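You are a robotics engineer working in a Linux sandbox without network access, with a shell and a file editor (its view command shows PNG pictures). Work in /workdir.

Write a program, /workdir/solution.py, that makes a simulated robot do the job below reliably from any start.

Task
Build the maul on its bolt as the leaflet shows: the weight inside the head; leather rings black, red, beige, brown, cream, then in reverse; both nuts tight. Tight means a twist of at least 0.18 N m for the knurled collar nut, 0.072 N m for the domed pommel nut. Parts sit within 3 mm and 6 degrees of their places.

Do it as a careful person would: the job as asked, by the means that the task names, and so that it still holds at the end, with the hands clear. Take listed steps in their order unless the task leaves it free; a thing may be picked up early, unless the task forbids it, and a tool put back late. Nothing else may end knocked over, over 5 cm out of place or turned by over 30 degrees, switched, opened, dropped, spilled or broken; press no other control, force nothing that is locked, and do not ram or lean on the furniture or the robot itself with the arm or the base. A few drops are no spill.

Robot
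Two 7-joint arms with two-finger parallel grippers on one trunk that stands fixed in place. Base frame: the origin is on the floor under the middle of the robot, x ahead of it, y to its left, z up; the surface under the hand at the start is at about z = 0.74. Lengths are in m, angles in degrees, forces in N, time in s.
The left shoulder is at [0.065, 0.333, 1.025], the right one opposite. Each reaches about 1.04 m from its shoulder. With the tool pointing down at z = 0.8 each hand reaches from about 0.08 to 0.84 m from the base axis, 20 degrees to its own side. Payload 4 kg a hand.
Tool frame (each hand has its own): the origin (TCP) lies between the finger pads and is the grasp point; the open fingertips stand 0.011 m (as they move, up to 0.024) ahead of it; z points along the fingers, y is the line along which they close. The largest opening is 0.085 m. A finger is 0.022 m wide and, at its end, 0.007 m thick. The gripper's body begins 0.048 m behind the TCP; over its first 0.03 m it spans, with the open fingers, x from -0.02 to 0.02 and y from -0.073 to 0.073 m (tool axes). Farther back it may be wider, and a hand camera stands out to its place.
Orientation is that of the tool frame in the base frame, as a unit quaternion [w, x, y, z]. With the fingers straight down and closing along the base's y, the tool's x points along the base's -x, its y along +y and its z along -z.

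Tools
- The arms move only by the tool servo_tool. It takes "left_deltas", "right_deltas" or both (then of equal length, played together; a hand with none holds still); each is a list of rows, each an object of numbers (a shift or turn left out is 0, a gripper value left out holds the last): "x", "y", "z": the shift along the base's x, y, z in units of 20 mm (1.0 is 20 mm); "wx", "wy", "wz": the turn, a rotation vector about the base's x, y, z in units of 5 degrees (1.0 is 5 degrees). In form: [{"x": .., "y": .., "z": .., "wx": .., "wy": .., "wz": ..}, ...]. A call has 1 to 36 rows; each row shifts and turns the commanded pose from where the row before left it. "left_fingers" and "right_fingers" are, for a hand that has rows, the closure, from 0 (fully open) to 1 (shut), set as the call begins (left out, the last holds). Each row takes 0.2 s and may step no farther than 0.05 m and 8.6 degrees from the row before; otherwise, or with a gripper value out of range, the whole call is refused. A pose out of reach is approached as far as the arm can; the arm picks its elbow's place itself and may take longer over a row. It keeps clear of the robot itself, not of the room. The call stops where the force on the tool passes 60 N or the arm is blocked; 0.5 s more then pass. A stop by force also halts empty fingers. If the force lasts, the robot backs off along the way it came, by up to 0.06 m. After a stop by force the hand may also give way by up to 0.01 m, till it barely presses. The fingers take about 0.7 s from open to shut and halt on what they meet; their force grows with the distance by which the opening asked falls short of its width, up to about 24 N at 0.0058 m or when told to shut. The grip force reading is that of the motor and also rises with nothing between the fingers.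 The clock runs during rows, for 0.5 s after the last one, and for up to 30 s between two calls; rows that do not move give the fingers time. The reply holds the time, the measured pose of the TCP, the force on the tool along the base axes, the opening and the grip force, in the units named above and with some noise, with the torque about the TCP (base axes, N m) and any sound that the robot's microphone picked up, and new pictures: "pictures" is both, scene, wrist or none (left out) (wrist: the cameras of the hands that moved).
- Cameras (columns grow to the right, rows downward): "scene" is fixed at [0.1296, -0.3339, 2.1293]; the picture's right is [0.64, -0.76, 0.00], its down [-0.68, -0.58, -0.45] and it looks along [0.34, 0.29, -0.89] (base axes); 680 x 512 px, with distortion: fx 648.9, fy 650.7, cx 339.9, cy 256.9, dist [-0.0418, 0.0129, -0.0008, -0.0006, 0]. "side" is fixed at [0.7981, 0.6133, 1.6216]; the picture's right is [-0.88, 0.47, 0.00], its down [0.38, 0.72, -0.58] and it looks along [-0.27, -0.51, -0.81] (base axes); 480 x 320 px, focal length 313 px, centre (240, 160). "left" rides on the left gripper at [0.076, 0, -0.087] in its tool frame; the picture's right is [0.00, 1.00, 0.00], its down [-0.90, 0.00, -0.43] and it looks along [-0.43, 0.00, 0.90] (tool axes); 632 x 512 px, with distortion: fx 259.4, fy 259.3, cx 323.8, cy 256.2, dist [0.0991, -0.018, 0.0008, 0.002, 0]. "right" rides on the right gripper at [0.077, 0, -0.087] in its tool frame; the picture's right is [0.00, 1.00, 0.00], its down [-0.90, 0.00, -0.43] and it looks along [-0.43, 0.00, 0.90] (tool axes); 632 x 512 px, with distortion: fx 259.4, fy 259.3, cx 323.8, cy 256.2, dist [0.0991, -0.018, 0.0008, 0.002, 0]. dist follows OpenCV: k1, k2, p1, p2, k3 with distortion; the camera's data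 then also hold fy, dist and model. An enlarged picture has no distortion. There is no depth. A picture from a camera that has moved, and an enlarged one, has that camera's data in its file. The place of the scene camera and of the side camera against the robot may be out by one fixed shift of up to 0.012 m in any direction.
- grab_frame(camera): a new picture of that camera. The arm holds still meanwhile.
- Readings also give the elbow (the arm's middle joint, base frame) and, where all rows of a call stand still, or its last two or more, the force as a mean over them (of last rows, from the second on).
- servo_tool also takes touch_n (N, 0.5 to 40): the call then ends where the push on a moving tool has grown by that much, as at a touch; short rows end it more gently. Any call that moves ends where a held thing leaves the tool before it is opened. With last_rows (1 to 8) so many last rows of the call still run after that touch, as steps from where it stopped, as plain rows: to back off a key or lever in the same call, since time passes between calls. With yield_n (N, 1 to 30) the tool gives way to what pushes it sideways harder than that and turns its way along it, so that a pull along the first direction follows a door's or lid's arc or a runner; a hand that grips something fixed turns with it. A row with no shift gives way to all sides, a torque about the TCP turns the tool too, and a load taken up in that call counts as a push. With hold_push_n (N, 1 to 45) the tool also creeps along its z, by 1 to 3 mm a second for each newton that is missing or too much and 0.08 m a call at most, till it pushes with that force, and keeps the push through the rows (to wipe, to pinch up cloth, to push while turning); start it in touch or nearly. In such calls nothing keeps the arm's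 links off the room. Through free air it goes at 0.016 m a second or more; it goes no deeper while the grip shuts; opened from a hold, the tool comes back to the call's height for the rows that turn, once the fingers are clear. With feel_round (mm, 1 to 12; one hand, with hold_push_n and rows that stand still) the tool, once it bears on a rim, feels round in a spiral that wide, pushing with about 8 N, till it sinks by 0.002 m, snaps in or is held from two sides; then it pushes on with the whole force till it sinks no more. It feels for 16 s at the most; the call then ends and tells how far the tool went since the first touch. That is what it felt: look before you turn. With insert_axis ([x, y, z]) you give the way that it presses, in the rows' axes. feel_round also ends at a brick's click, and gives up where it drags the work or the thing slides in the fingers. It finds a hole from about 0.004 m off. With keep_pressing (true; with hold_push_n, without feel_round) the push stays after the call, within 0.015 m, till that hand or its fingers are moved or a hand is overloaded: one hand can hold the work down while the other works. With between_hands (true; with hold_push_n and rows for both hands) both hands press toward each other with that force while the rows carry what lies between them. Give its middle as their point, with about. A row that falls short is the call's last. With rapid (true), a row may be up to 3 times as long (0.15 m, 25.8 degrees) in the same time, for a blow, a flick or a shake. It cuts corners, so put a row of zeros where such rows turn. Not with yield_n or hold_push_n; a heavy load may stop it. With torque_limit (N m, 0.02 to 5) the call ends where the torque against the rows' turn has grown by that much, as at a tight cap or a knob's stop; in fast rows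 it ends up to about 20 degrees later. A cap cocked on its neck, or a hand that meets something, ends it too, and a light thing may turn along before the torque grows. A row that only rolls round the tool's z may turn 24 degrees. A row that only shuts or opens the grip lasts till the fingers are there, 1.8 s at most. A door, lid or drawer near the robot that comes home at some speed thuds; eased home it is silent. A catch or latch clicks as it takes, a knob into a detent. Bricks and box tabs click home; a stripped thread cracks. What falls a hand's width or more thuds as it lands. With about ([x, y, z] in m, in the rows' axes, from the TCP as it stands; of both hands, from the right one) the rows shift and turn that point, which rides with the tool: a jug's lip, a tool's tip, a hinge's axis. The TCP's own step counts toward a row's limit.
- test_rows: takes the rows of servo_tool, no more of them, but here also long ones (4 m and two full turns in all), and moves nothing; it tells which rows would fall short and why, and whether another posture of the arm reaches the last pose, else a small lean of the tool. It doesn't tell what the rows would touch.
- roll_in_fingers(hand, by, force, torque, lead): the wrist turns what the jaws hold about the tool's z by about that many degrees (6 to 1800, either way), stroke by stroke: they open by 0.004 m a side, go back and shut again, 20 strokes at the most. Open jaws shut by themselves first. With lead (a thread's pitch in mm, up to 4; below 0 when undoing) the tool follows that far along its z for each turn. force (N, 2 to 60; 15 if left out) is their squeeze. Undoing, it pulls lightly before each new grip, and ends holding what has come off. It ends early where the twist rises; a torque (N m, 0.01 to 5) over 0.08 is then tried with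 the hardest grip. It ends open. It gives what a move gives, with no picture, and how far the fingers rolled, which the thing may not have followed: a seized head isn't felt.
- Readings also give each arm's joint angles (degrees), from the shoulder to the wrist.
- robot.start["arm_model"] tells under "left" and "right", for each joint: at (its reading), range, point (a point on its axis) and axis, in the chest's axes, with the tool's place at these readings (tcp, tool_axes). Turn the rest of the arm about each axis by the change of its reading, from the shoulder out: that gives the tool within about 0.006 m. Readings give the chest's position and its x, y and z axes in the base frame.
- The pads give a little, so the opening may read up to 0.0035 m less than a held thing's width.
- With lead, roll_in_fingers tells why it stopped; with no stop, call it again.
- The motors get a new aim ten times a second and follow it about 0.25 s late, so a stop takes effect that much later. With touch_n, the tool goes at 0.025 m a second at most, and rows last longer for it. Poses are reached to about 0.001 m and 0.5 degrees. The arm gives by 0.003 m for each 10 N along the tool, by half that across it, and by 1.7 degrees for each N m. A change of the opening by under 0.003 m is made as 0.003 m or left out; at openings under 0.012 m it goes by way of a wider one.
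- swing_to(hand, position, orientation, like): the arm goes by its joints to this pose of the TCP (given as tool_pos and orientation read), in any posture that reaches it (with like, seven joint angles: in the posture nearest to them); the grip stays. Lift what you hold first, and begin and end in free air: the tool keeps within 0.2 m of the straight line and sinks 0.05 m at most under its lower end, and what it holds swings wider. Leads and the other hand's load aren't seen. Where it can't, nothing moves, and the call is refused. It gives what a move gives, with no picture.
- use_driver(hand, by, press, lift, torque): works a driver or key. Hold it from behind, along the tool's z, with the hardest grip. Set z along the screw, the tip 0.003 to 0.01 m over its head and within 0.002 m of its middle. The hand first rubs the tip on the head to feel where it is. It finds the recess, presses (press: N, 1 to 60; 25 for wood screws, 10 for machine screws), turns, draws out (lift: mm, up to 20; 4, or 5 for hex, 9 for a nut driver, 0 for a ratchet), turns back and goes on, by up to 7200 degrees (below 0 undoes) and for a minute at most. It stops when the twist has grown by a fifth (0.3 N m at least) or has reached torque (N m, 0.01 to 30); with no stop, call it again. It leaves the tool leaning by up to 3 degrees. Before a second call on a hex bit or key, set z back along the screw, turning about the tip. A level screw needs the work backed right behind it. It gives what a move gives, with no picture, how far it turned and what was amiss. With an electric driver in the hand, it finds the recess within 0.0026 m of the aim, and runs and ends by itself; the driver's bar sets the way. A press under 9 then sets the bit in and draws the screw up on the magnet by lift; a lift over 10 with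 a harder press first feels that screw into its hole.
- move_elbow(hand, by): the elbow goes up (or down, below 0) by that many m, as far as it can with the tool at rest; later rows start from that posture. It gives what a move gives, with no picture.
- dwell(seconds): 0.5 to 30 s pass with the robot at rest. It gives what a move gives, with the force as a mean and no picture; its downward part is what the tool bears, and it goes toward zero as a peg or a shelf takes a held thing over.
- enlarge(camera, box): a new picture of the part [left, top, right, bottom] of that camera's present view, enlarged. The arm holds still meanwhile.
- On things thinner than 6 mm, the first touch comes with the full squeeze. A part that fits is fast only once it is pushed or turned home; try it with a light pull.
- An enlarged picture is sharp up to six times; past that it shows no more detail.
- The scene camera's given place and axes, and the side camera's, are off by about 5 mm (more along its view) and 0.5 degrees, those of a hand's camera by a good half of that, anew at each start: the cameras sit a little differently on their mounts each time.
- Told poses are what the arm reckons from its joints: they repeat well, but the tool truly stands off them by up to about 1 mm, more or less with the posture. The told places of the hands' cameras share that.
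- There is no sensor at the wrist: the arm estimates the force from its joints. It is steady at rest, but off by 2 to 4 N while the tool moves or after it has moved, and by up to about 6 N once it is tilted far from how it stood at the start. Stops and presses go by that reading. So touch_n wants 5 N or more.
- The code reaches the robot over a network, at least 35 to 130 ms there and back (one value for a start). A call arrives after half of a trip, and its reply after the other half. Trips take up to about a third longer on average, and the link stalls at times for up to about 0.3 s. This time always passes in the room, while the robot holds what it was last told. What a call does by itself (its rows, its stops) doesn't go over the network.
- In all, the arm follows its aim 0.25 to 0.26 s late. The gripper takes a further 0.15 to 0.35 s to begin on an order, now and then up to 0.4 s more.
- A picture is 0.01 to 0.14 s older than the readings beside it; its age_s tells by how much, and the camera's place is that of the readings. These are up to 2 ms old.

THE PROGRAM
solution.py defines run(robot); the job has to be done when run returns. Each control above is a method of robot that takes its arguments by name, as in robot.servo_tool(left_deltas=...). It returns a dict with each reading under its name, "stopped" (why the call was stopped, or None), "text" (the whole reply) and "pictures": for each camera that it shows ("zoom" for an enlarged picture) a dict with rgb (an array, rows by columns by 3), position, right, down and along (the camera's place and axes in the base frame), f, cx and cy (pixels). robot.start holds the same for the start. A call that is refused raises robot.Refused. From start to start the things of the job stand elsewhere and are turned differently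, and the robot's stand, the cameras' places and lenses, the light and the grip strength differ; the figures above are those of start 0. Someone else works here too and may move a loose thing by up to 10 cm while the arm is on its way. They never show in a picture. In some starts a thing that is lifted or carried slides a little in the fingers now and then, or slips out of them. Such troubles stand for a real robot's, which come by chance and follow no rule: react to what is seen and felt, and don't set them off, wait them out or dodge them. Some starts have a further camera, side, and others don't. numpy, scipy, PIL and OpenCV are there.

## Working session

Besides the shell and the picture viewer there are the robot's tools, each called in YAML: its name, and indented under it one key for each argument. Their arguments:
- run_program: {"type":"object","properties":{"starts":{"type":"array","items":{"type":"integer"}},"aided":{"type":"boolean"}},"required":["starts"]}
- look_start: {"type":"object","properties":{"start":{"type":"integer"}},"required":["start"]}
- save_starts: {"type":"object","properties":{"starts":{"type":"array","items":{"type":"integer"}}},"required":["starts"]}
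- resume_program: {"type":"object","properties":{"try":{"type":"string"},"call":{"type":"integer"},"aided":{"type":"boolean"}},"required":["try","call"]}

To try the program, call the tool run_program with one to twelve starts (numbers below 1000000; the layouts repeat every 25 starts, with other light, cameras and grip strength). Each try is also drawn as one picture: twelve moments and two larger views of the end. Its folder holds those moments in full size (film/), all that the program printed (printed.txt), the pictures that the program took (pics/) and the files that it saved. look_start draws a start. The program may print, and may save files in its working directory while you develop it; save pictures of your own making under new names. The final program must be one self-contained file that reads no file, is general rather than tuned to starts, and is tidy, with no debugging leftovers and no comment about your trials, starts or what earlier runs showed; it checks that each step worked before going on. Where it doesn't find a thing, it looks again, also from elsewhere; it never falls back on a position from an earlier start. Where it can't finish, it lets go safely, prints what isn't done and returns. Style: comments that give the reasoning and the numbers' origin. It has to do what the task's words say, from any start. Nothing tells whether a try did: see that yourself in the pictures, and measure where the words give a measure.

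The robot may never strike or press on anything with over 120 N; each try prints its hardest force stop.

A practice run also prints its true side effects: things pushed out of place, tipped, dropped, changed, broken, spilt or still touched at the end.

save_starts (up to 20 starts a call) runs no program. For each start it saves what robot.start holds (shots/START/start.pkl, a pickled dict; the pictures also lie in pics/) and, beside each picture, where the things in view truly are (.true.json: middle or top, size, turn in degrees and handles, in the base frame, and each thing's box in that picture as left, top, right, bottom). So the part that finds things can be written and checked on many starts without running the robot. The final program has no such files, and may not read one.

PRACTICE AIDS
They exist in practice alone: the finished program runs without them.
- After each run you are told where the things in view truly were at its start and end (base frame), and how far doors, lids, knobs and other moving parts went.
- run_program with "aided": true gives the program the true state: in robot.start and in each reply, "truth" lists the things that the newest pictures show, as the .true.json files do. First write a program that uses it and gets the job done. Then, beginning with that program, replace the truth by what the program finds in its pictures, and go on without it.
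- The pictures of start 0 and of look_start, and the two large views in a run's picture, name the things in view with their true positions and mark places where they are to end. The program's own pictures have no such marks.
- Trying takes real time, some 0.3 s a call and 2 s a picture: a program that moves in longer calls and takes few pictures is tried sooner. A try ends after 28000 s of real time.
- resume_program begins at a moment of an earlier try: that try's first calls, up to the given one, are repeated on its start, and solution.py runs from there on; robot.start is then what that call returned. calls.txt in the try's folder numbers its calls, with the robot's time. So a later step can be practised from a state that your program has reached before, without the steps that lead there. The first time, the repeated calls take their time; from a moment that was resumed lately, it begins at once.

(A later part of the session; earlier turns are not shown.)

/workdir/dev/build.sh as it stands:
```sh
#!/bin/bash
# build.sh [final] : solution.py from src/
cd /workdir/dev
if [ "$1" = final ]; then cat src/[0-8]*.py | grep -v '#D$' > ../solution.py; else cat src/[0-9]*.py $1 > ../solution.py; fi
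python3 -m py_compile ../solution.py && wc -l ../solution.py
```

```bash
cd /workdir; sed -n 1,380p dev/src/70_job.py
```

```text
# --------------------------------------------------------------------------- the job

TWIST = 0.27            # N m at which a stroke on a nut stops: 1.5 times what the collar needs
NEAR_THREAD = 8 * MM    # a held nut this near its thread may be on it, having slid in the fingers
SEATED = 4 * MM         # a picture gives a height to 1 or 2 mm; a part that hangs is 5 mm up or more


def seat_heights():
    """The height of each part's middle in the finished maul, in the leaflet's order."""
    top, seats = BOLT_HEAD, []
    for kind in ORDER:
        seats.append(top + kind.height / 2)
        top += 0 if kind is WEIGHT else kind.height     # the head goes round the weight
    return seats


class Job:
    def __init__(self, robot):
        self.robot = robot
        self.left, self.right = self.arms = [Arm(robot, "left"), Arm(robot, "right")]
        self.bench = Bench()
        self.tips = {}          # the bolt's tip as each hand reckons it; either is out by up to 1 mm
        self.tall = {}          # where head and weight stand while they are loose
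        self.wide = None        # the newest wide picture
        self.step = 0           # how many parts are on
        self.hint = None        # where the part in hand was last, should it get lost
        self.failed = []        # the part's place and the hand's pose in each vain try to take it
        self.threading = None   # the arm that has brought the present part over the bolt
        self.bolt_checked = False   # whether the bolt has been found anew since a part last came to it
        self.thread_left = 0.0  # how far the present nut has yet to run down, by the count of its turns
        self.tight = False      # whether it has been tightened
        self.new_top = None     # the way that the end faces which is to be the top of a nut laid on its side

    @property
    def kind(self):
        return ORDER[self.step]

    @property
    def seat(self):
        return seat_heights()[self.step]

    # ---- looking about

    def park(self, arm):
        """Takes an arm to its own side of the table, out of the other's way."""
        y = 0.0 if self.bench.bolt is None else self.bench.bolt[1]
        pose = Pose(np.array([0.40, y + arm.chain.side * 0.34, CRUISE]), leaning(0, 12))
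        if np.linalg.norm(arm.aim.position - pose.position) > 0.01 or arm.aim.angle_to(pose) > 2:
            arm.travel(pose)

    def other(self, arm):
        return self.right if arm is self.left else self.left

    def take(self, arm):
        self.park(self.other(arm))
        return arm

    def arm_for(self, point):
        return self.left if point[1] > self.bench.bolt[1] else self.right

    def look_at(self, arm, point, short=0.09):
        """Brings the camera over a place, a little short of it, and renews the map there."""
        bearing = arm.bearing(point)
        distance = max(apart(point, arm.chain.shoulder) - short, 0.33)      # nearer, the elbow won't fold
        for back, lean in itertools.product((0, 0.06, 0.12, 0.2), (25, 35, 12) if distance > 0.37 else (12,)):
            place = arm.chain.shoulder + (distance - back) * heading(bearing)
            pose = Pose(at_height(place, CRUISE), leaning(bearing, lean))
            if arm.reaches(pose):
                arm.travel(pose)
                break
        if arm.width < FULL_OPEN - 2 * MM:
            arm.let_go(FULL_OPEN)
        self.wide = arm.look()
        self.bench.update(self.wide)

    def calibrate(self, arm):
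        """Relates the camera to the tool at the turns and leans that the work needs. Then measures
        its offset, at a place where the fingertips have bare table behind them."""
        place = np.array([0.56, arm.chain.side * 0.28, CRUISE])
        for azimuth, lean in ((0, 12), (45, 35), (0, 50), (-45, 35)):
            arm.travel(Pose(place, leaning(arm.chain.side * azimuth, lean)))
            arm.relate_camera()
        tips = np.array([[0, side * 0.046, fingertip(FULL_OPEN)] for side in (1, -1)])
        results = []
        for shift in ([0, 0, 0], [0.05, 0.04, 0], [-0.04, -0.05, 0], [0.1, 0, 0]):
            arm.travel(Pose(place + shift, leaning(0, 28)))
            arm.jaws(FULL_OPEN)
            offset, score = camera_offset(arm.zoom(arm.pose.to_base(tips), 0.016), arm.pose)
            note("calib", arm.hand, offset * 1000, score)  #D
            results.append((score, offset))
            results.sort(key=lambda result: -result[0])
            if len(results) > 1 and results[1][0] > 0.4 and np.linalg.norm(results[0][1] - results[1][1]) < 0.7 * MM:
                break
        score, arm.offset = results[0]
        if score < 0.3:
            raise Unfinished(f"the {arm.hand} camera does not show its fingertips")

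    def survey(self):
        """Calibrates the cameras, maps the table and finds the bolt."""
        for arm in self.arms:
            self.park(arm)
        for arm in self.arms:
            self.calibrate(arm)
            self.bench.update(arm.look())
            self.park(arm)
            self.bench.update(arm.look())
        for place in (None, (0.65, 0.0), (0.5, 0.0), (0.8, 0.0)):
            if place:
                self.look_at(self.take(self.left), at_height(place, MAT))
            if (jig := self.bench.find_jig()) is not None:
                break
        else:
            raise Unfinished("the jig with the bolt is nowhere to be seen")
        # The wall stands where the table ends on the right, abreast of the jig.
        row = self.bench.cells(jig)[0] - int(0.1 / CELL)
        beyond = self.bench.fixed[row] & (self.bench.points[row, :, 1] < jig[1] - 0.3)
        self.right.wall = self.bench.points[row, beyond, 1].max(initial=-1.0)
        note("jig", jig, "wall", self.right.wall)  #D
        self.bench.place_jig(jig)
        for arm in (self.right, self.left):
            self.locate_bolt(self.take(arm), jig)
        self.bench.place_jig(self.tips[self.left])

    def locate_bolt(self, arm, near):
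        """Finds the bolt's tip from places just over it. Only a bright disc at the tip's
        height seems to be in the same place from all of them."""
        self.look_at(arm, near, short=0.035)
        self.bench.place_jig(near)
        bearing = arm.bearing(near)
        ahead, aside = heading(bearing), heading(bearing + 90)
        guess, found = at_height(near, BOLT_TIP), []
        for back, shift in ((0.04, 0.035), (0.04, -0.035), (0.02, 0), (0.06, 0), (0.02, 0.02), (0.02, -0.02)):
            pose = Pose(guess + 0.04 * UP - back * ahead + shift * aside, leaning(bearing, 35))
            (arm.go if arm.aim.position[2] < CRUISE - MM else arm.travel)(pose)
            fit = fit_bolt_tip(arm.zoom(guess, 0.03), guess, 0.02)
            note("tip", fit.centre * 1000, fit.score)  #D
            if fit.score > 0.5:
                for other in found:
                    if apart(other, fit.centre) < 1.5 * MM:
                        self.tips[arm] = (other + fit.centre) / 2
                        return
                found.append(fit.centre)
        raise Unfinished("the bolt's tip is not to be seen in the jig")

    # ---- finding a part

    def identify(self, arm, kind, spot):
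        """The pose of the part at a spot, if it is of this kind."""
        view = arm.zoom(spot, max(kind.radius, kind.height / 2) + 0.025)
        floors, colour = self.bench.floors(spot, kind), self.bench.colour_at(spot, kind)
        fit = fit_loose_part(view, kind, spot, floors)
        note("identify", kind.name, fit.centre * 1000, fit.tilt, fit.score, true(kind, fit.centre), "colour", colour * 100)  #D
        # On its side a part has little but its outline, nearly half of which a wooden block matches too.
        # So more is asked then, but less of the weight, whose flanks are faint and whose size is its own.
        # More is also asked where the colour's cost is past 5, as a true part's hardly ever is.
        needed = 0.45 if fit.tilt < LYING else 0.37 if kind is WEIGHT else 0.52
        if fit.score < needed + 0.04 * max(kind.colour_cost(colour) - 5, 0):
            return None
        # The rings all have one hole and nearly one size, so a part must also beat its rivals.
        for rival in dict.fromkeys(ORDER[self.step:-1]):
            if rival is not kind and rival.colour_cost(colour) < 10 and abs(rival.diameter - kind.diameter) < 6 * MM:
                lead = fit.score - fit_loose_part(view, rival, spot, floors, fit.axis).score
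                if lead < 0.025 * (kind.colour_cost(colour) - rival.colour_cost(colour)):
                    note("  rather", rival.name, lead, colour)  #D
                    return None
        return fit

    def places_to_look(self, kind, refused):
        """Where the part was last, then what the map suggests, then all over the table."""
        visited = []

        def suggestions(count):
            for _ in range(count):
                if spots := away_from(self.bench.sightings(kind, self.hint), refused + visited):
                    visited.append(spots[0])
                    yield spots[0]

        if self.hint is not None:
            yield self.hint
        yield from suggestions(4)
        # A look covers some 0.19 m all round; these places, counted from the bolt, cover the table.
        for x, y in ((0.17, 0.17), (-0.05, 0.3), (-0.25, 0.12), (0.17, 0.45),
                     (-0.25, 0.45), (0.0, 0.1), (0.35, 0.4), (0.0, 0.55)):
            for side in (1, -1):
                yield self.bench.bolt + [x, side * y, 0]
                yield from suggestions(1)

    def find(self, kind, doubted=()):
        """Finds a loose part of this kind in fresh pictures. Returns the arm over it and its pose."""
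        # A second round sees everything from elsewhere, and takes in the doubted spots too.
        for short, refused in ((0.09, list(doubted)), (0.03, [])):
            for place in self.places_to_look(kind, refused):
                arm = self.take(self.arm_for(place))
                self.look_at(arm, place, short)
                likeliest = away_from(self.bench.sightings(kind, self.hint), refused)[:3]
                in_view = [spot for spot in likeliest
                           if apart(spot, self.wide.eye) < 0.19 and self.bench.fresh[self.bench.cells(spot)]]
                for spot in in_view[:2]:
                    if (fit := self.identify(arm, kind, spot)) is not None:
                        if kind in (HEAD, WEIGHT):
                            self.tall[kind] = fit
                        return arm, fit
                    refused.append(spot)
        raise Unfinished(f"no {kind.name} is to be found")

    def terrain(self, kind=None, fit=None, with_bolt=True):
        """The obstacles, leaving out the part that is to be taken."""
        things = self.bench.thing & ~self.bench.within(self.bench.bolt, 0.045)
        if fit is not None:
            things &= ~self.bench.hidden_by(self.wide, kind.body(fit.centre, fit.axis))
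            things = opened(things, disc(2.9 * MM))     # its blurred rim
        posts = []
        for other, place in self.tall.items():
            if other is not kind:
                body = other.body(place.centre, place.axis)
                posts.append((place.centre, max(apart(p, place.centre) for p in body), body[:, 2].max()))
        if with_bolt:
            posts += [(self.bench.bolt, 0.036, BOLT_HEAD), (self.bench.bolt, 0.010, BOLT_TIP + 5 * MM)]
            posts += [(self.bench.bolt, done.radius + 2 * MM, z + done.height / 2)
                      for done, z in zip(ORDER[:self.step], seat_heights())]
        return Terrain(self.bench, things, posts)

    # ---- taking a part and setting it down

    def tops(self, fit):
        """The directions that may count as up when the present part is taken."""
        if fit.tilt > UPTURNED:
            return [-fit.axis]
        if fit.tilt < LYING or self.kind.dome:
            return [fit.axis]
        return [end for end in (fit.axis, -fit.axis) if self.new_top is None or end @ self.new_top >= 0]

    def plan_grasp(self, arm, fit, terrain, stay=False):
        """The arm that can take a part, this one for choice, with its pose and hold; None if neither can."""
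        def extra_cost(pose):
            again = sum(apart(pose.position, old.position) < 0.03 and pose.angle_to(old) < 20 for _, old in self.failed)
            return 1.5 * again + (2 if stay and pose.angle_to(arm.aim) > 10 else 0)

        holds = holds_for(self.kind, self.seat, LYING <= fit.tilt <= UPTURNED)
        if fit.tilt > UPTURNED:     # from less lean, laying it on its side would take the camera to the table
            holds = [(cost + 3 * (hold.lean != 50), hold) for cost, hold in holds]
        for hand in (arm, self.other(arm)):
            if plan := choose_pose(hand, holds, fit.centre, self.tops(fit), terrain, extra_cost):
                return hand, *plan
        return None

    def viewpoint(self, arm, fit, slant, like):
        """A free pose, as like another as may be, whose camera looks down on the present part
        from 0.21 m at a slant. The fingers then stay over 70 mm above it."""
        sight = 0.21 * leaning(0, slant)[:, 2]
        holds = [(0, Hold(self.kind, arm.mount.position + sight @ leaning(0, lean), lean))
                 for lean in (50, 38, 25) if lean < slant + 35]
        terrain = self.terrain(self.kind, fit)
        plan = choose_pose(arm, holds, fit.centre, [UP], terrain, lambda pose: pose.angle_to(like) / 15)
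        if plan is None:
            raise Setback(f"there is no room for a close look at the {self.kind.name}")
        return plan[0]

    def look_closely(self, arm, fit, hover):
        """The present part's exact pose, from aslant and then from where the hand hovers over it,
        if that is known. The two lines of sight cross at its height, and so tell what it lies on."""
        kind, sightings = self.kind, [fit]
        if hover is None or hover.axes[2, 0] < -0.1:    # a camera on the hand's lower side would be too near
            hover = self.viewpoint(arm, fit, 6, Pose(fit.centre, leaning(arm.bearing(fit.centre), 38)))
        for pose in (self.viewpoint(arm, fit, 28, hover), hover):
            arm.shift_to(pose)
            view = arm.zoom(kind.body(fit.centre, fit.axis), 0.016)
            seen = refit_loose_part(view, kind, sightings[-1])
            note("closer", seen.centre * 1000, seen.tilt, seen.score, true(kind, seen.centre))  #D
            if seen.score < 0.38:
                raise Setback(f"the {kind.name} is no longer where it was")
            sightings.append(seen)
        # From so near, a wooden block scores 0.47 at most, and any part but the weight 0.58 at least.
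        if kind is not WEIGHT and max(sighting.score for sighting in sightings[1:]) < 0.52:
            raise Setback(f"what looked like the {kind.name} is something else")
        foot = crossing(*sightings[1:])[2] - kind.low_point(seen.tilt)
        floor = min([TABLE, MAT] + self.bench.floors(seen.centre, kind), key=lambda z: abs(z - foot))
        note("  foot", foot * 1000, floor * 1000)  #D
        settled = fit_loose_part(view, kind, seen.centre, [floor if foot < floor + 4 * MM else foot], seen.axis)
        # A millimetre's error in one line of sight moves the crossing by four, so the picture may overrule it.
        return settled if settled.score > seen.score - 0.15 else seen

    def drag_out(self, arm, fit):
        """Draws a part that the open hand can't get round to where it can, with the shut fingertips
        on its top. A part on its side is drawn lengthwise, since it would roll out from under them."""
        terrain, body = self.terrain(self.kind, fit), self.kind.body(fit.centre, fit.axis)
        top, on_side = at_height(fit.centre, body[:, 2].max()), LYING <= fit.tilt <= UPTURNED
        if 0 < fit.tilt < LYING or body[:, 2].min() > MAT + BLOCK / 2:
            return      # it is propped or on a block, and would take the loose mat along
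        tips = [(0, Hold.planned(replace(self.kind, diameter=0), lean, 0)) for lean in (38, 50, 20)]
        ways = azimuth_of(fit.axis) + np.arange(0, 360, 180 if on_side else 15)
        for distance, way, hand in itertools.product((0.04, 0.07), ways, (arm, self.other(arm))):
            shift = distance * heading(way)

            def extra_cost(pose):
                blocked = any(terrain.crowding(pose.moved(share * shift), 0) is None for share in (0.33, 0.67, 1))
                return np.inf if blocked else 0

            if (terrain.lets_slide(body, shift)
                    and self.plan_grasp(arm, Fit(fit.centre + shift, fit.axis), terrain)
                    and (plan := choose_pose(hand, tips, top, [UP], terrain, extra_cost))
                    and hand.reaches(plan[0].moved(shift))):
                note("drag", hand.hand, distance, way, plan[1].lean)  #D
                self.take(hand).rise()
                hand.jaws(0)
                hand.travel(plan[0].moved(0.02 * UP))
                hand.go(plan[0].moved(-0.012 * UP), speed=0.012, touch_n=6)
                hand.go(hand.aim.moved(shift), speed=0.025, hold_push_n=7, insert_axis=[0, 0, -1])
                hand.aim, self.hint = hand.pose, fit.centre + shift     # the push has moved the commanded pose
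                hand.rise()
                return

    def lift(self):
        """Finds the present part and takes it off the table. Returns the arm, and how the part lay."""
        kind = self.kind
        # What three tries have failed on may be something else, so the fourth looks elsewhere first.
        arm, fit = self.find(kind, [place for place, _ in self.failed] if len(self.failed) % 4 == 3 else [])
        self.hint = fit.centre
        # One picture leaves a part's height open by a mat's thickness, so no plan is no reason to give up yet.
        arm, pose, _ = self.plan_grasp(arm, fit, self.terrain(kind, fit)) or (arm, None, None)
        try:
            self.take(arm).jaws(kind.diameter + SPARE)
            fit = self.look_closely(arm, fit, pose and pose.moved(0.055 * UP))
            note("final", fit.centre * 1000, fit.tilt, fit.score, true(kind, fit.centre))  #D
            if not (plan := self.plan_grasp(arm, fit, self.terrain(kind, fit), stay=True)):
                self.drag_out(arm, fit)
                raise Setback(f"there was no room round the {kind.name}")
            if plan[0] is not arm:
                self.take(plan[0]).jaws(kind.diameter + SPARE)
            arm, pose, hold = plan
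            note("grasp", arm.hand, "az", wrapped(azimuth_of(pose.axes[:, 1]) + 90 - arm.bearing(fit.centre)), "lean", hold.lean, "roll", pose.axes[2, 1], "overhang", hold.overhang() * 1000)  #D
            arm.shift_to(pose.moved(0.045 * UP), speed=0.06)
            free = arm.go(arm.aim.moved(-0.045 * UP), speed=0.025, touch_n=9)
            if not free and arm.pose.position[2] > pose.position[2] + 1.5 * MM:
                raise Setback(f"the fingers met something beside the {kind.name}")
            arm.grip(hold)
            self.tall.pop(kind, None)
            arm.go(arm.aim.moved(0.05 * UP), speed=0.06)
        except Setback:
            self.failed.append((fit.centre, pose or arm.aim))
            raise
        self.failed = []
        return arm, fit

    def pick(self):
        """Takes the present part up and looks at how it sits. Returns the arm if that will do
        for the bolt; else the part is set down so that it can be taken better."""
        arm, fit = self.lift()
        kind, hold = self.kind, arm.load
        if fit.tilt > UPTURNED or hold.lean > STEEPEST:
            top = self.set_down(arm, on_side=True)
            self.new_top = None if self.new_top is None else top
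            return None
        self.new_top = None
        view = arm.zoom(arm.pose.to_base(kind.body(hold.middle, hold.frame[:, 2])), 0.008)
        seen, score = measure_hold(view, arm.pose, hold, 4)
        note("in hand", (seen.middle - hold.middle) @ hold.frame * 1000, seen.lean, score, "w", arm.width, true(kind, arm.pose.to_base(seen.middle)))  #D
        if score > 0.4:
            arm.load = seen
            # A dome hides its tilt, so it is sure to sit straight only if it was taken standing.
            if seen.clears_bolt(self.seat) and not (kind.dome and fit.tilt > 0):
                return arm
        self.set_down(arm)
        return None

    def set_down(self, arm, on_side=False):
        """Puts the part in hand on a free, level spot, and returns the way that its top then faces.
        One hold can tip a part by a quarter turn at most, so turning it over goes by way of its side."""
        hold, bench = arm.load, self.bench
        on_side = on_side or hold.lean > STEEPEST
        room = ndimage.distance_transform_edt(~(bench.thing | bench.fixed | bench.jig)) * CELL
        level = cv2.dilate(bench.floor, disc(0.04)) == cv2.erode(bench.floor, disc(0.04))
        handy = at_height(bench.bolt + [-0.1, arm.chain.side * 0.15, 0], MAT)
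        merit = np.where(level, np.minimum(room, 0.075), 0) - 0.1 * np.linalg.norm(bench.points - handy, axis=2)
        lift = (hold.kind.radius if on_side else hold.kind.height / 2) + max(hold.overhang(on_side) + MM, 0.5 * MM)
        terrain = self.terrain()
        for cell in peaks(merit, 20, 0.0)[:8]:
            centre = at_height(bench.points[cell], bench.floor[cell] + lift)
```

```bash
cd /workdir; sed -n 381,730p dev/src/70_job.py; cat dev/src/90_debug.py
```

```text
            # Lying across the arm, the part can be taken from either end.
            tops = [heading(arm.bearing(centre) + turn) for turn in (90, -90, 65, -65)] if on_side else [UP]
            if plan := choose_pose(arm, [(0, hold)], centre + MM * UP, tops, terrain):
                break
        else:
            raise Setback(f"there is no room to set the {hold.kind.name} down")
        note("set down at", centre, "lean", hold.lean, "side", on_side)  #D
        arm.travel(plan[0].moved(0.03 * UP))
        self.hint = centre
        arm.go(plan[0].moved(-1.5 * MM * UP), speed=0.02, touch_n=7)
        arm.let_go(hold.kind.diameter + SPARE)
        arm.go(arm.aim.moved(0.05 * UP), speed=0.08)
        return plan[0].axes @ hold.frame[:, 2]

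    # ---- at the bolt

    def azimuths_at_bolt(self, arm, hold):
        """The sides from which the hand can work at the bolt, and between which it can swing
        round it: the widest unbroken span within 51 degrees of the way from the shoulder."""
        bearing, centre = arm.bearing(self.tips[arm]), at_height(self.tips[arm], self.seat + 5 * MM)
        terrain = self.terrain(hold.kind, with_bolt=False)

        def is_free(turn):
            poses = [hold.pose(centre, bearing + part) for part in np.linspace(0, turn, abs(turn) // 17 + 1)]
            return terrain.crowding(poses[-1], hold.kind.diameter) is not None and arm.reaches(*poses)

        spans = [list(turns) for free, turns in itertools.groupby(range(-51, 52, 17), is_free) if free]
        span = max(spans, key=len, default=[])
        if len(span) < (3 if hold.kind in THREADS else 1):
            raise Setback("the hand has no room at the bolt")
        return bearing + np.array(span)

    def bolt_azimuth(self, arm, hold):
        """The handiest of those sides that leaves, for a nut, room for a first stroke."""
        azimuths = self.azimuths_at_bolt(arm, hold)[2 if hold.kind in THREADS else 0:]
        return min(azimuths, key=lambda azimuth: abs(azimuth - arm.bearing(self.tips[arm])))

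    def sight_tip(self, arm, azimuth):
        """Measures the held part and the bolt's tip in one picture, so that the errors of camera
        and arm cancel. Returns the tip's place, or None if it doesn't show where it was.

        For that picture the part is held beside the tip, on the side away from the camera.
        """
        hold, kind, tip = arm.load, arm.load.kind, self.tips[arm]
        away = np.sign((hold.middle - arm.mount.position) @ hold.frame[:, 0]) * heading(azimuth)
        over = tip + (kind.height / 2 + 12 * MM) * UP
        poses = [hold.pose(over + (kind.radius + gap) * away, azimuth) for gap in (9 * MM, 18 * MM)]
        if self.threading:
            self.withdraw(arm)
        else:
            arm.travel(poses[0])
        for pose in poses:
            arm.go(pose, speed=0.06)
            self.hint = at_height(tip, MAT)
            view = arm.zoom(np.vstack([arm.pose.to_base(kind.body(hold.middle, hold.frame[:, 2])), tip]), 0.012)
            seen, score = measure_hold(view, arm.pose, hold, 3)
            end = refit_bolt_tip(view, tip)
            if end.score < 0.45:
                end = refit_bolt_tip(view, fit_bolt_tip(view, tip, 0.012).centre)
            note("line up", (seen.middle - hold.middle) @ hold.frame * 1000, seen.lean, score, "tip", (end.centre - tip) * 1000, end.score)  #D
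            if score < 0.25 or not seen.clears_bolt(self.seat):
                raise Setback(f"the {kind.name} has shifted in the fingers")
            arm.load = seen
            if end.score >= 0.45:
                return end.centre
        return None

    def line_up(self, arm, azimuth):
        """Brings the held part's hole over the bolt's tip, 3 mm above it."""
        if (tip := self.sight_tip(arm, azimuth)) is not None:
            self.tips[arm] = tip
        elif not self.bolt_checked:
            self.set_down(arm)
            self.find_bolt_again(arm)
            raise Setback("the bolt's tip did not show where it had been")
        # A bolt that has just been found with the hand empty is known well enough for the hole's chamfer.
        self.threading, self.bolt_checked = arm, False
        hold, over = arm.load, self.tips[arm] + arm.load.kind.height / 2 * UP
        arm.go(*(hold.pose(over + gap * UP, azimuth) for gap in (12 * MM, 3 * MM)), speed=0.05)

    def find_bolt_again(self, arm):
        self.look_at(arm, self.bench.bolt, short=0.035)
        jig = self.bench.find_jig()
        for hand in (self.right, self.left):
            self.locate_bolt(self.take(hand), self.bench.bolt if jig is None else jig)
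        self.bench.place_jig(self.tips[self.left])
        self.bolt_checked = True

    def carry_to_height(self, arm, z, speed, force=9):
        """Raises or lowers the held part's middle. Returns how far off a touch stopped it, if one did."""
        free = arm.go(arm.aim.moved((z - arm.pose.to_base(arm.load.middle)[2]) * UP), speed=speed, touch_n=force)
        return 0 if free else abs(arm.pose.to_base(arm.load.middle)[2] - z)

    def withdraw(self, arm):
        """Draws the held part off the bolt. The jig stands loose, so a part that sticks is left on."""
        kind = arm.load.kind
        if self.carry_to_height(arm, BOLT_TIP + kind.height / 2 + 12 * MM, 0.025, 12) > 8 * MM:
            arm.let_go(kind.diameter + SPARE)
            raise Setback(f"the {kind.name} sticks on the bolt")
        self.threading = None

    def thread(self, arm):
        """Slides the held part down the bolt as far as it goes without turning."""
        kind, half = arm.load.kind, arm.load.kind.height / 2
        azimuth = self.bolt_azimuth(arm, arm.load)
        for _ in range(4):
            self.line_up(arm, azimuth)
            if kind in THREADS:     # a little past where the thread begins, so that it is felt
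                goal = self.seat + THREADS[kind][1] - MM
            else:
                goal = self.seat + max(arm.load.overhang() + MM, 0.7 * MM)
            # Slowly where the hole meets an edge: the tip, the shoulder and, for the head, the weight.
            edges = [BOLT_TIP, SHOULDER] + [BOLT_HEAD + PLATE.height + WEIGHT.height] * (kind is HEAD)
            legs = [(z + half + dz, speed, 9) for z in edges for dz, speed in ((3 * MM, 0.025), (-5 * MM, 0.008))][1:]
            last = (goal, 0.008, 6) if kind in THREADS else (goal, 0.025, 9)
            for z, speed, force in [leg for leg in legs if leg[0] > goal + 2 * MM] + [last]:
                short = self.carry_to_height(arm, z, speed, force)
                note("  lowered", z * 1000, "short", short * 1000, "F", arm.reply[arm.hand + "_wrist_force"], true(kind, arm.pose.to_base(arm.load.middle)))  #D
                if short > 1.5 * MM:
                    break
            if z + short < goal + (NEAR_THREAD if kind in THREADS else 2 * MM):
                return
        raise Setback(f"the {kind.name} does not go down the bolt")

    def height_on_bolt(self, arm):
        """How high the present part is on the bolt, or None if it isn't seen on it from three sides."""
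        kind, tip = self.kind, self.tips[arm]
        heights = self.seat + np.arange(-2, 30, 2) * MM
        for turn in (0, 35, -35):
            # From 0.1 m beside the bolt, a height shows as a shift. At 0.845 the fingers pass over any part.
            azimuth = arm.bearing(tip) + turn
            pose = Pose(at_height(tip, max(self.seat + 0.045, 0.845)) - 0.1 * heading(azimuth), leaning(azimuth, 35))
            if turn == 0 and apart(arm.aim.position, tip) < 0.03 and pose.angle_to(arm.aim) < 25:
                arm.go(arm.aim.at_height(pose.position[2]), pose, speed=0.1)
            else:
                arm.travel(pose)
            view = arm.zoom(np.array([at_height(tip, z) for z in heights[[0, -1]]]), kind.radius + 0.012)
            fit = best_fit(view, part_edges(view, kind, ANY_EDGE), [Fit(at_height(tip, z), UP) for z in heights],
                           [0.7 * MM, 0.7 * MM, 1.5 * MM], 1, 0.8 * MM)
            note("on bolt", (fit.centre - at_height(tip, self.seat)) * 1000, fit.score, true(kind, fit.centre))  #D
            if fit.score > 0.33:
                return fit.centre[2]
        return None

    def take_on_bolt(self, arm, height):
        """Grips the present part where it sits on the bolt. Returns the hand's azimuth."""
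        kind = self.kind
        hold = hold_on_bolt(kind, self.seat)
        azimuth = self.bolt_azimuth(arm, hold)
        pose = hold.pose(at_height(self.tips[arm], height), azimuth)
        arm.jaws(kind.diameter + SPARE)
        arm.travel(pose.moved(0.02 * UP))
        arm.go(pose, speed=0.025, touch_n=9)
        arm.grip(hold)
        return azimuth

    # ---- the nuts

    def stroke(self, arm, pivot, degrees, drop=0.0, rate=42, **options):
        """Swings the hand round the bolt; below 0 is clockwise, which screws a nut down."""
        start, shares = arm.aim, np.linspace(0, 1, int(abs(degrees) / (0.19 * rate)) + 2)[1:]
        return arm.go(*(start.turned(pivot, degrees * share).moved(-drop * share * UP) for share in shares),
                      turn_rate=rate, **options)

    def regrip(self, arm, azimuth, run_up=0):
        """Swings the open hand back round the nut and grips it again."""
        centre = at_height(self.tips[arm], self.seat + max(self.thread_left, 0))
        hold, now = hold_on_bolt(self.kind, self.seat), azimuth_of(arm.aim.axes[:, 2])
        arm.go(hold.pose(centre, now))
        self.stroke(arm, centre, wrapped(azimuth - now) + run_up)
        if run_up:
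            arm.go(hold.pose(centre, azimuth))
        arm.grip(hold, rows=2)

    def lift_to_thread(self, arm):
        """Lifts a held nut that has dropped past its thread. Returns whether the thread has
        taken it, which it does halfway up: the bolt and its parts then hang on it, with 10 N."""
        length, before = THREADS[self.kind][1], arm.burden()
        self.carry_to_height(arm, self.seat + length + MM, 0.008, 20)
        after = arm.burden()  #D
        note("lift to thread", before, after, true(self.kind, arm.pose.to_base(arm.load.middle)))  #D
        if arm.burden() < before + 6:
            return False
        self.thread_left = length / 2
        self.carry_to_height(arm, self.seat + self.thread_left, 0.008, 15)
        return True

    def turn_nut(self, arm, degrees, rate, limit):
        """One stroke on the held nut, following it down its thread, and the fingers open.
        Returns the angle turned, and whether the twist stopped it."""
        pitch, before, centre = THREADS[self.kind][0], arm.pose, arm.pose.to_base(arm.load.middle)
        drop = np.clip(centre[2] - self.seat, 0, pitch * degrees / 360)
        free = self.stroke(arm, centre, -degrees, drop, rate, torque_limit=limit)
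        turned = before.angle_to(arm.pose)
        self.thread_left -= pitch * turned / 360
        if not free: note("stroke z", centre[2] * 1000, "left", self.thread_left * 1000, (THREADS[self.kind][1] - self.thread_left) / pitch * 360, turned, free, rate)  #D
        arm.let_go(self.kind.diameter + SPARE)
        return turned, not free

    def screw(self, arm, azimuth):
        """Screws the held nut down until it is tight.

        The bolt stands too far out of the collar for the wrist's roll, and an upright hand
        doesn't reach the top of a far bolt. So the whole hand swings round it, stroke by stroke.
        """
        kind, pitch = self.kind, THREADS[self.kind][0]
        low, high = self.azimuths_at_bolt(arm, hold_on_bolt(kind, self.seat))[[0, -1]]
        # A quick stroke has only a guard against jamming: the joints' friction reads as up to 0.5 N m.
        while self.thread_left > MM and self.turn_nut(arm, azimuth - low, 42, 0.8)[0] > 8:
            azimuth = high
            self.regrip(arm, azimuth)
        # That friction can also stop a slow stroke on a loose nut, though seldom at once; and on a
        # tight nut a stroke may run on, with the pads slipping. So no single stop is trusted. They are
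        # tallied, and the further the count of turns is past the seat, the fewer of them it takes.
        felt, places = 0, itertools.cycle((17, 34, 51))
        while felt < np.interp(self.thread_left / pitch, (-2, -1 / 6, 0), (0, 6, 18)):
            if arm.load is None:
                # The twist reads true only once the joints move the stroke's way: hence a run-up.
                azimuth = max(high - next(places), low + 11)
                self.regrip(arm, azimuth, run_up=6)
            turned, stopped = self.turn_nut(arm, min(azimuth - low, 30), 10, TWIST)
            felt = felt + (2 if turned < 8 else 1) if stopped else max(felt - 1, 0)
        if kind is COLLAR:
            # Its 0.18 N m is too near the reading's error to trust the stops alone, so a last stroke goes
            # on with the pads slipping. They drag at 0.2 N m, and at twice that as they ride over a ridge
            # of the knurl; the stroke is long enough for the bolt's 6 degrees of play and for a ridge.
            azimuth = min(high, low + 45)
            self.regrip(arm, azimuth)
            self.turn_nut(arm, azimuth - low, 20, 0.8)
        self.tight = True

    # ---- step by step

    def clear_hands(self):
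        """After a setback: nothing in the fingers, and both hands up."""
        for arm in self.arms:
            if arm.load and arm is self.threading:
                kind, height = arm.load.kind, arm.pose.to_base(arm.load.middle)[2]
                if kind in THREADS and height < self.seat + THREADS[kind][1] + NEAR_THREAD:
                    arm.let_go(kind.diameter + SPARE)       # a pull would take the bolt out of its jig
                else:
                    self.withdraw(arm)
            if arm.load:
                self.set_down(arm)
            if arm.aim.position[2] < CRUISE - MM:
                arm.let_go(max(arm.width, (self.kind.diameter if self.step < len(ORDER) else 0) + SPARE))
                arm.rise()

    def put_on(self):
        """Brings the present part from the table onto the bolt; a nut is given its first stroke."""
        self.threading = None
        if (arm := self.pick()) is None:
            return
        if self.kind in THREADS:
            self.thread_left, self.tight = THREADS[self.kind][1], False
            self.thread(arm)
            self.turn_nut(arm, 34, 42, 0.8)
        else:
            self.thread(arm)
            arm.let_go(self.kind.diameter + SPARE)

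    def advance(self):
        """Looks where the present part is and takes it a stage further. Returns whether it is in its place."""
        kind, arm = self.kind, self.threading
        height = None if arm is None else self.height_on_bolt(self.take(arm))
        if height is None:
            self.put_on()
        elif kind in THREADS and not (self.tight and height < self.seat + SEATED):
            dropped = height < self.seat + self.thread_left - SEATED
            self.thread_left, self.tight = max(self.thread_left, height - self.seat - SEATED), False
            azimuth = self.take_on_bolt(arm, height)
            checkpoint(self, "screw", arm.hand, azimuth)  #D
            if not dropped or self.lift_to_thread(arm):
                self.screw(arm, azimuth)
            else:       # it is the wrong way up, which doesn't show since the collar's two ends look alike
                self.withdraw(arm)
                self.new_top = -self.set_down(arm, on_side=True)
        elif height > self.seat + SEATED:
            self.take_on_bolt(arm, height)
            self.carry_to_height(arm, self.seat, 0.008, 12)
            arm.let_go(kind.diameter + SPARE)
        else:
            return True
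        return False

    def mount(self):
        """Puts the next part on."""
        self.hint = self.tall[self.kind].centre if self.kind in self.tall else None
        self.failed, self.threading, self.new_top = [], None, None
        troubled = False
        for _ in range(20):
            try:
                if troubled:
                    self.clear_hands()
                    troubled = False
                if self.advance():
                    return
            except Setback as setback:
                print(f"Trying again: {setback}.")
                troubled = True
        raise Unfinished(f"the {self.kind.name} would not go on")

    def stand_back(self):
        """Leaves nothing in the fingers and takes both hands clear, as far as that can be done."""
        for _ in range(3):
            try:
                self.clear_hands()
                for arm in self.arms:
                    self.park(arm)
                return
            except (Setback, self.robot.Refused) as trouble:
                print(f"While standing back: {trouble}.")
        for arm in self.arms:
            if arm.load:        # no place was found for it, so it goes onto whatever is under the hand
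                kind, arm.load = arm.load.kind, None
                arm.go(arm.aim.at_height(TABLE), speed=0.025, touch_n=7)
                arm.jaws(kind.diameter + SPARE)
                arm.go(arm.aim.at_least(CRUISE))

    def build(self):
        self.survey()
        for kind in (HEAD, WEIGHT):     # the map has no heights, and these two stand in the hand's way
            self.find(kind)
        self.assemble()  #D
  #D
    def assemble(self):  #D
        while self.step < len(ORDER):
            note("=====", self.step, ORDER[self.step].name, self.left.reply["t"], self.right.reply["t"])  #D
            checkpoint(self, "step")  #D
            self.mount()
            self.step += 1


def run(robot):
    job = Job(robot)
    try:
        job.build()
        print("The maul is built and both nuts are tight.")
    except (Unfinished, Setback, robot.Refused) as trouble:
        print(f"Stopped: {trouble}. Not done: {', '.join(kind.name for kind in ORDER[job.step:])}.")
    job.stand_back()


TRUTH = []
def keep_truth(reply):
    if reply.get("truth"): TRUTH[:] = reply["truth"]
def true(kind, centre):
    key = dict(plate="plate", weight="weight", head="nylon", nut=kind.name.split()[0], washer="washer", ring=kind.name.split()[0])[kind.name.split()[-1]]
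    things = [t for t in TRUTH if key in t["name"].split()]
    if not things: return ""
    t = min(things, key=lambda t: np.linalg.norm(np.array(t["centre"]) - centre))
    e = (centre - t["centre"]) * 1000
    return "{err %.1f %.1f %.1f tilt %s yaw %s}" % (*e, t.get("tilt", 0), t.get("yaw"))
def note(*items):
    def f(x):
        if isinstance(x, (float, np.floating)): return "%.3g" % x if abs(x) < 10 else "%.1f" % x
        if isinstance(x, (np.ndarray, list)): return "[" + " ".join("%.3f" % v if np.abs(x).max() < 1.2 and np.abs(x).max() > 0.7 and len(x) == 3 and x[2] > 0.7 else "%.1f" % v for v in x) + "]"
        return str(x)
    with open("log.txt", "a") as out: _print(*map(f, items), file=out)
import builtins
_print = builtins.print
def print(text):
    note(text)
    if not text.startswith("Trying"): _print(text[:150])

import pickle, io, zlib
KINDS = {k.name: k for k in ORDER}
class _P(pickle.Pickler):
    def persistent_id(self, o):
        if isinstance(o, Kind): return ("kind", o.name)
        if o is self.robot: return ("robot",)
        if isinstance(o, type) and o.__name__ in ("Job","Arm","Bench","Chain","View","Pose","Fit","Hold"): return ("class", o.__name__)
class _U(pickle.Unpickler):
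    def persistent_load(self, p):
        return KINDS[p[1]] if p[0] == "kind" else self.robot if p[0] == "robot" else globals()[p[1]]
def checkpoint(job, tag, *extra):
    t = max(a.reply["t"] for a in job.arms)
    for a in job.arms: a.reply = {k: v for k, v in a.reply.items() if k != "pictures"}
    b = job.bench; keep = b.points, b.colour, b.slant
    b.points, b.colour, b.slant = None, b.colour.astype(np.float16), b.slant.astype(np.float16)
    wide = job.wide.rgb; job.wide.rgb = None
    f = io.BytesIO(); p = _P(f); p.robot = job.robot; p.dump((job, extra))
    b.points, b.colour, b.slant = keep; job.wide.rgb = wide
    open(f"ck_{job.step:02d}_{tag}.bin", "wb").write(zlib.compress(f.getvalue(), 1))
    note("checkpoint", job.step, tag, "t", t)
def restore(robot, blob):
    u = _U(io.BytesIO(zlib.decompress(blob))); u.robot = robot
    job, extra = u.load()
    b = job.bench; b.points = Bench().points; b.colour = b.colour.astype(float); b.slant = b.slant.astype(float)
    return job, extra
```

```bash
cd /workdir; dev/build.sh; tail -5 solution.py | head -3; grep -n "^def run" solution.py
```

```text
1894 ../solution.py
def restore(robot, blob):
    u = _U(io.BytesIO(zlib.decompress(blob))); u.robot = robot
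    job, extra = u.load()
1838:def run(robot):
```

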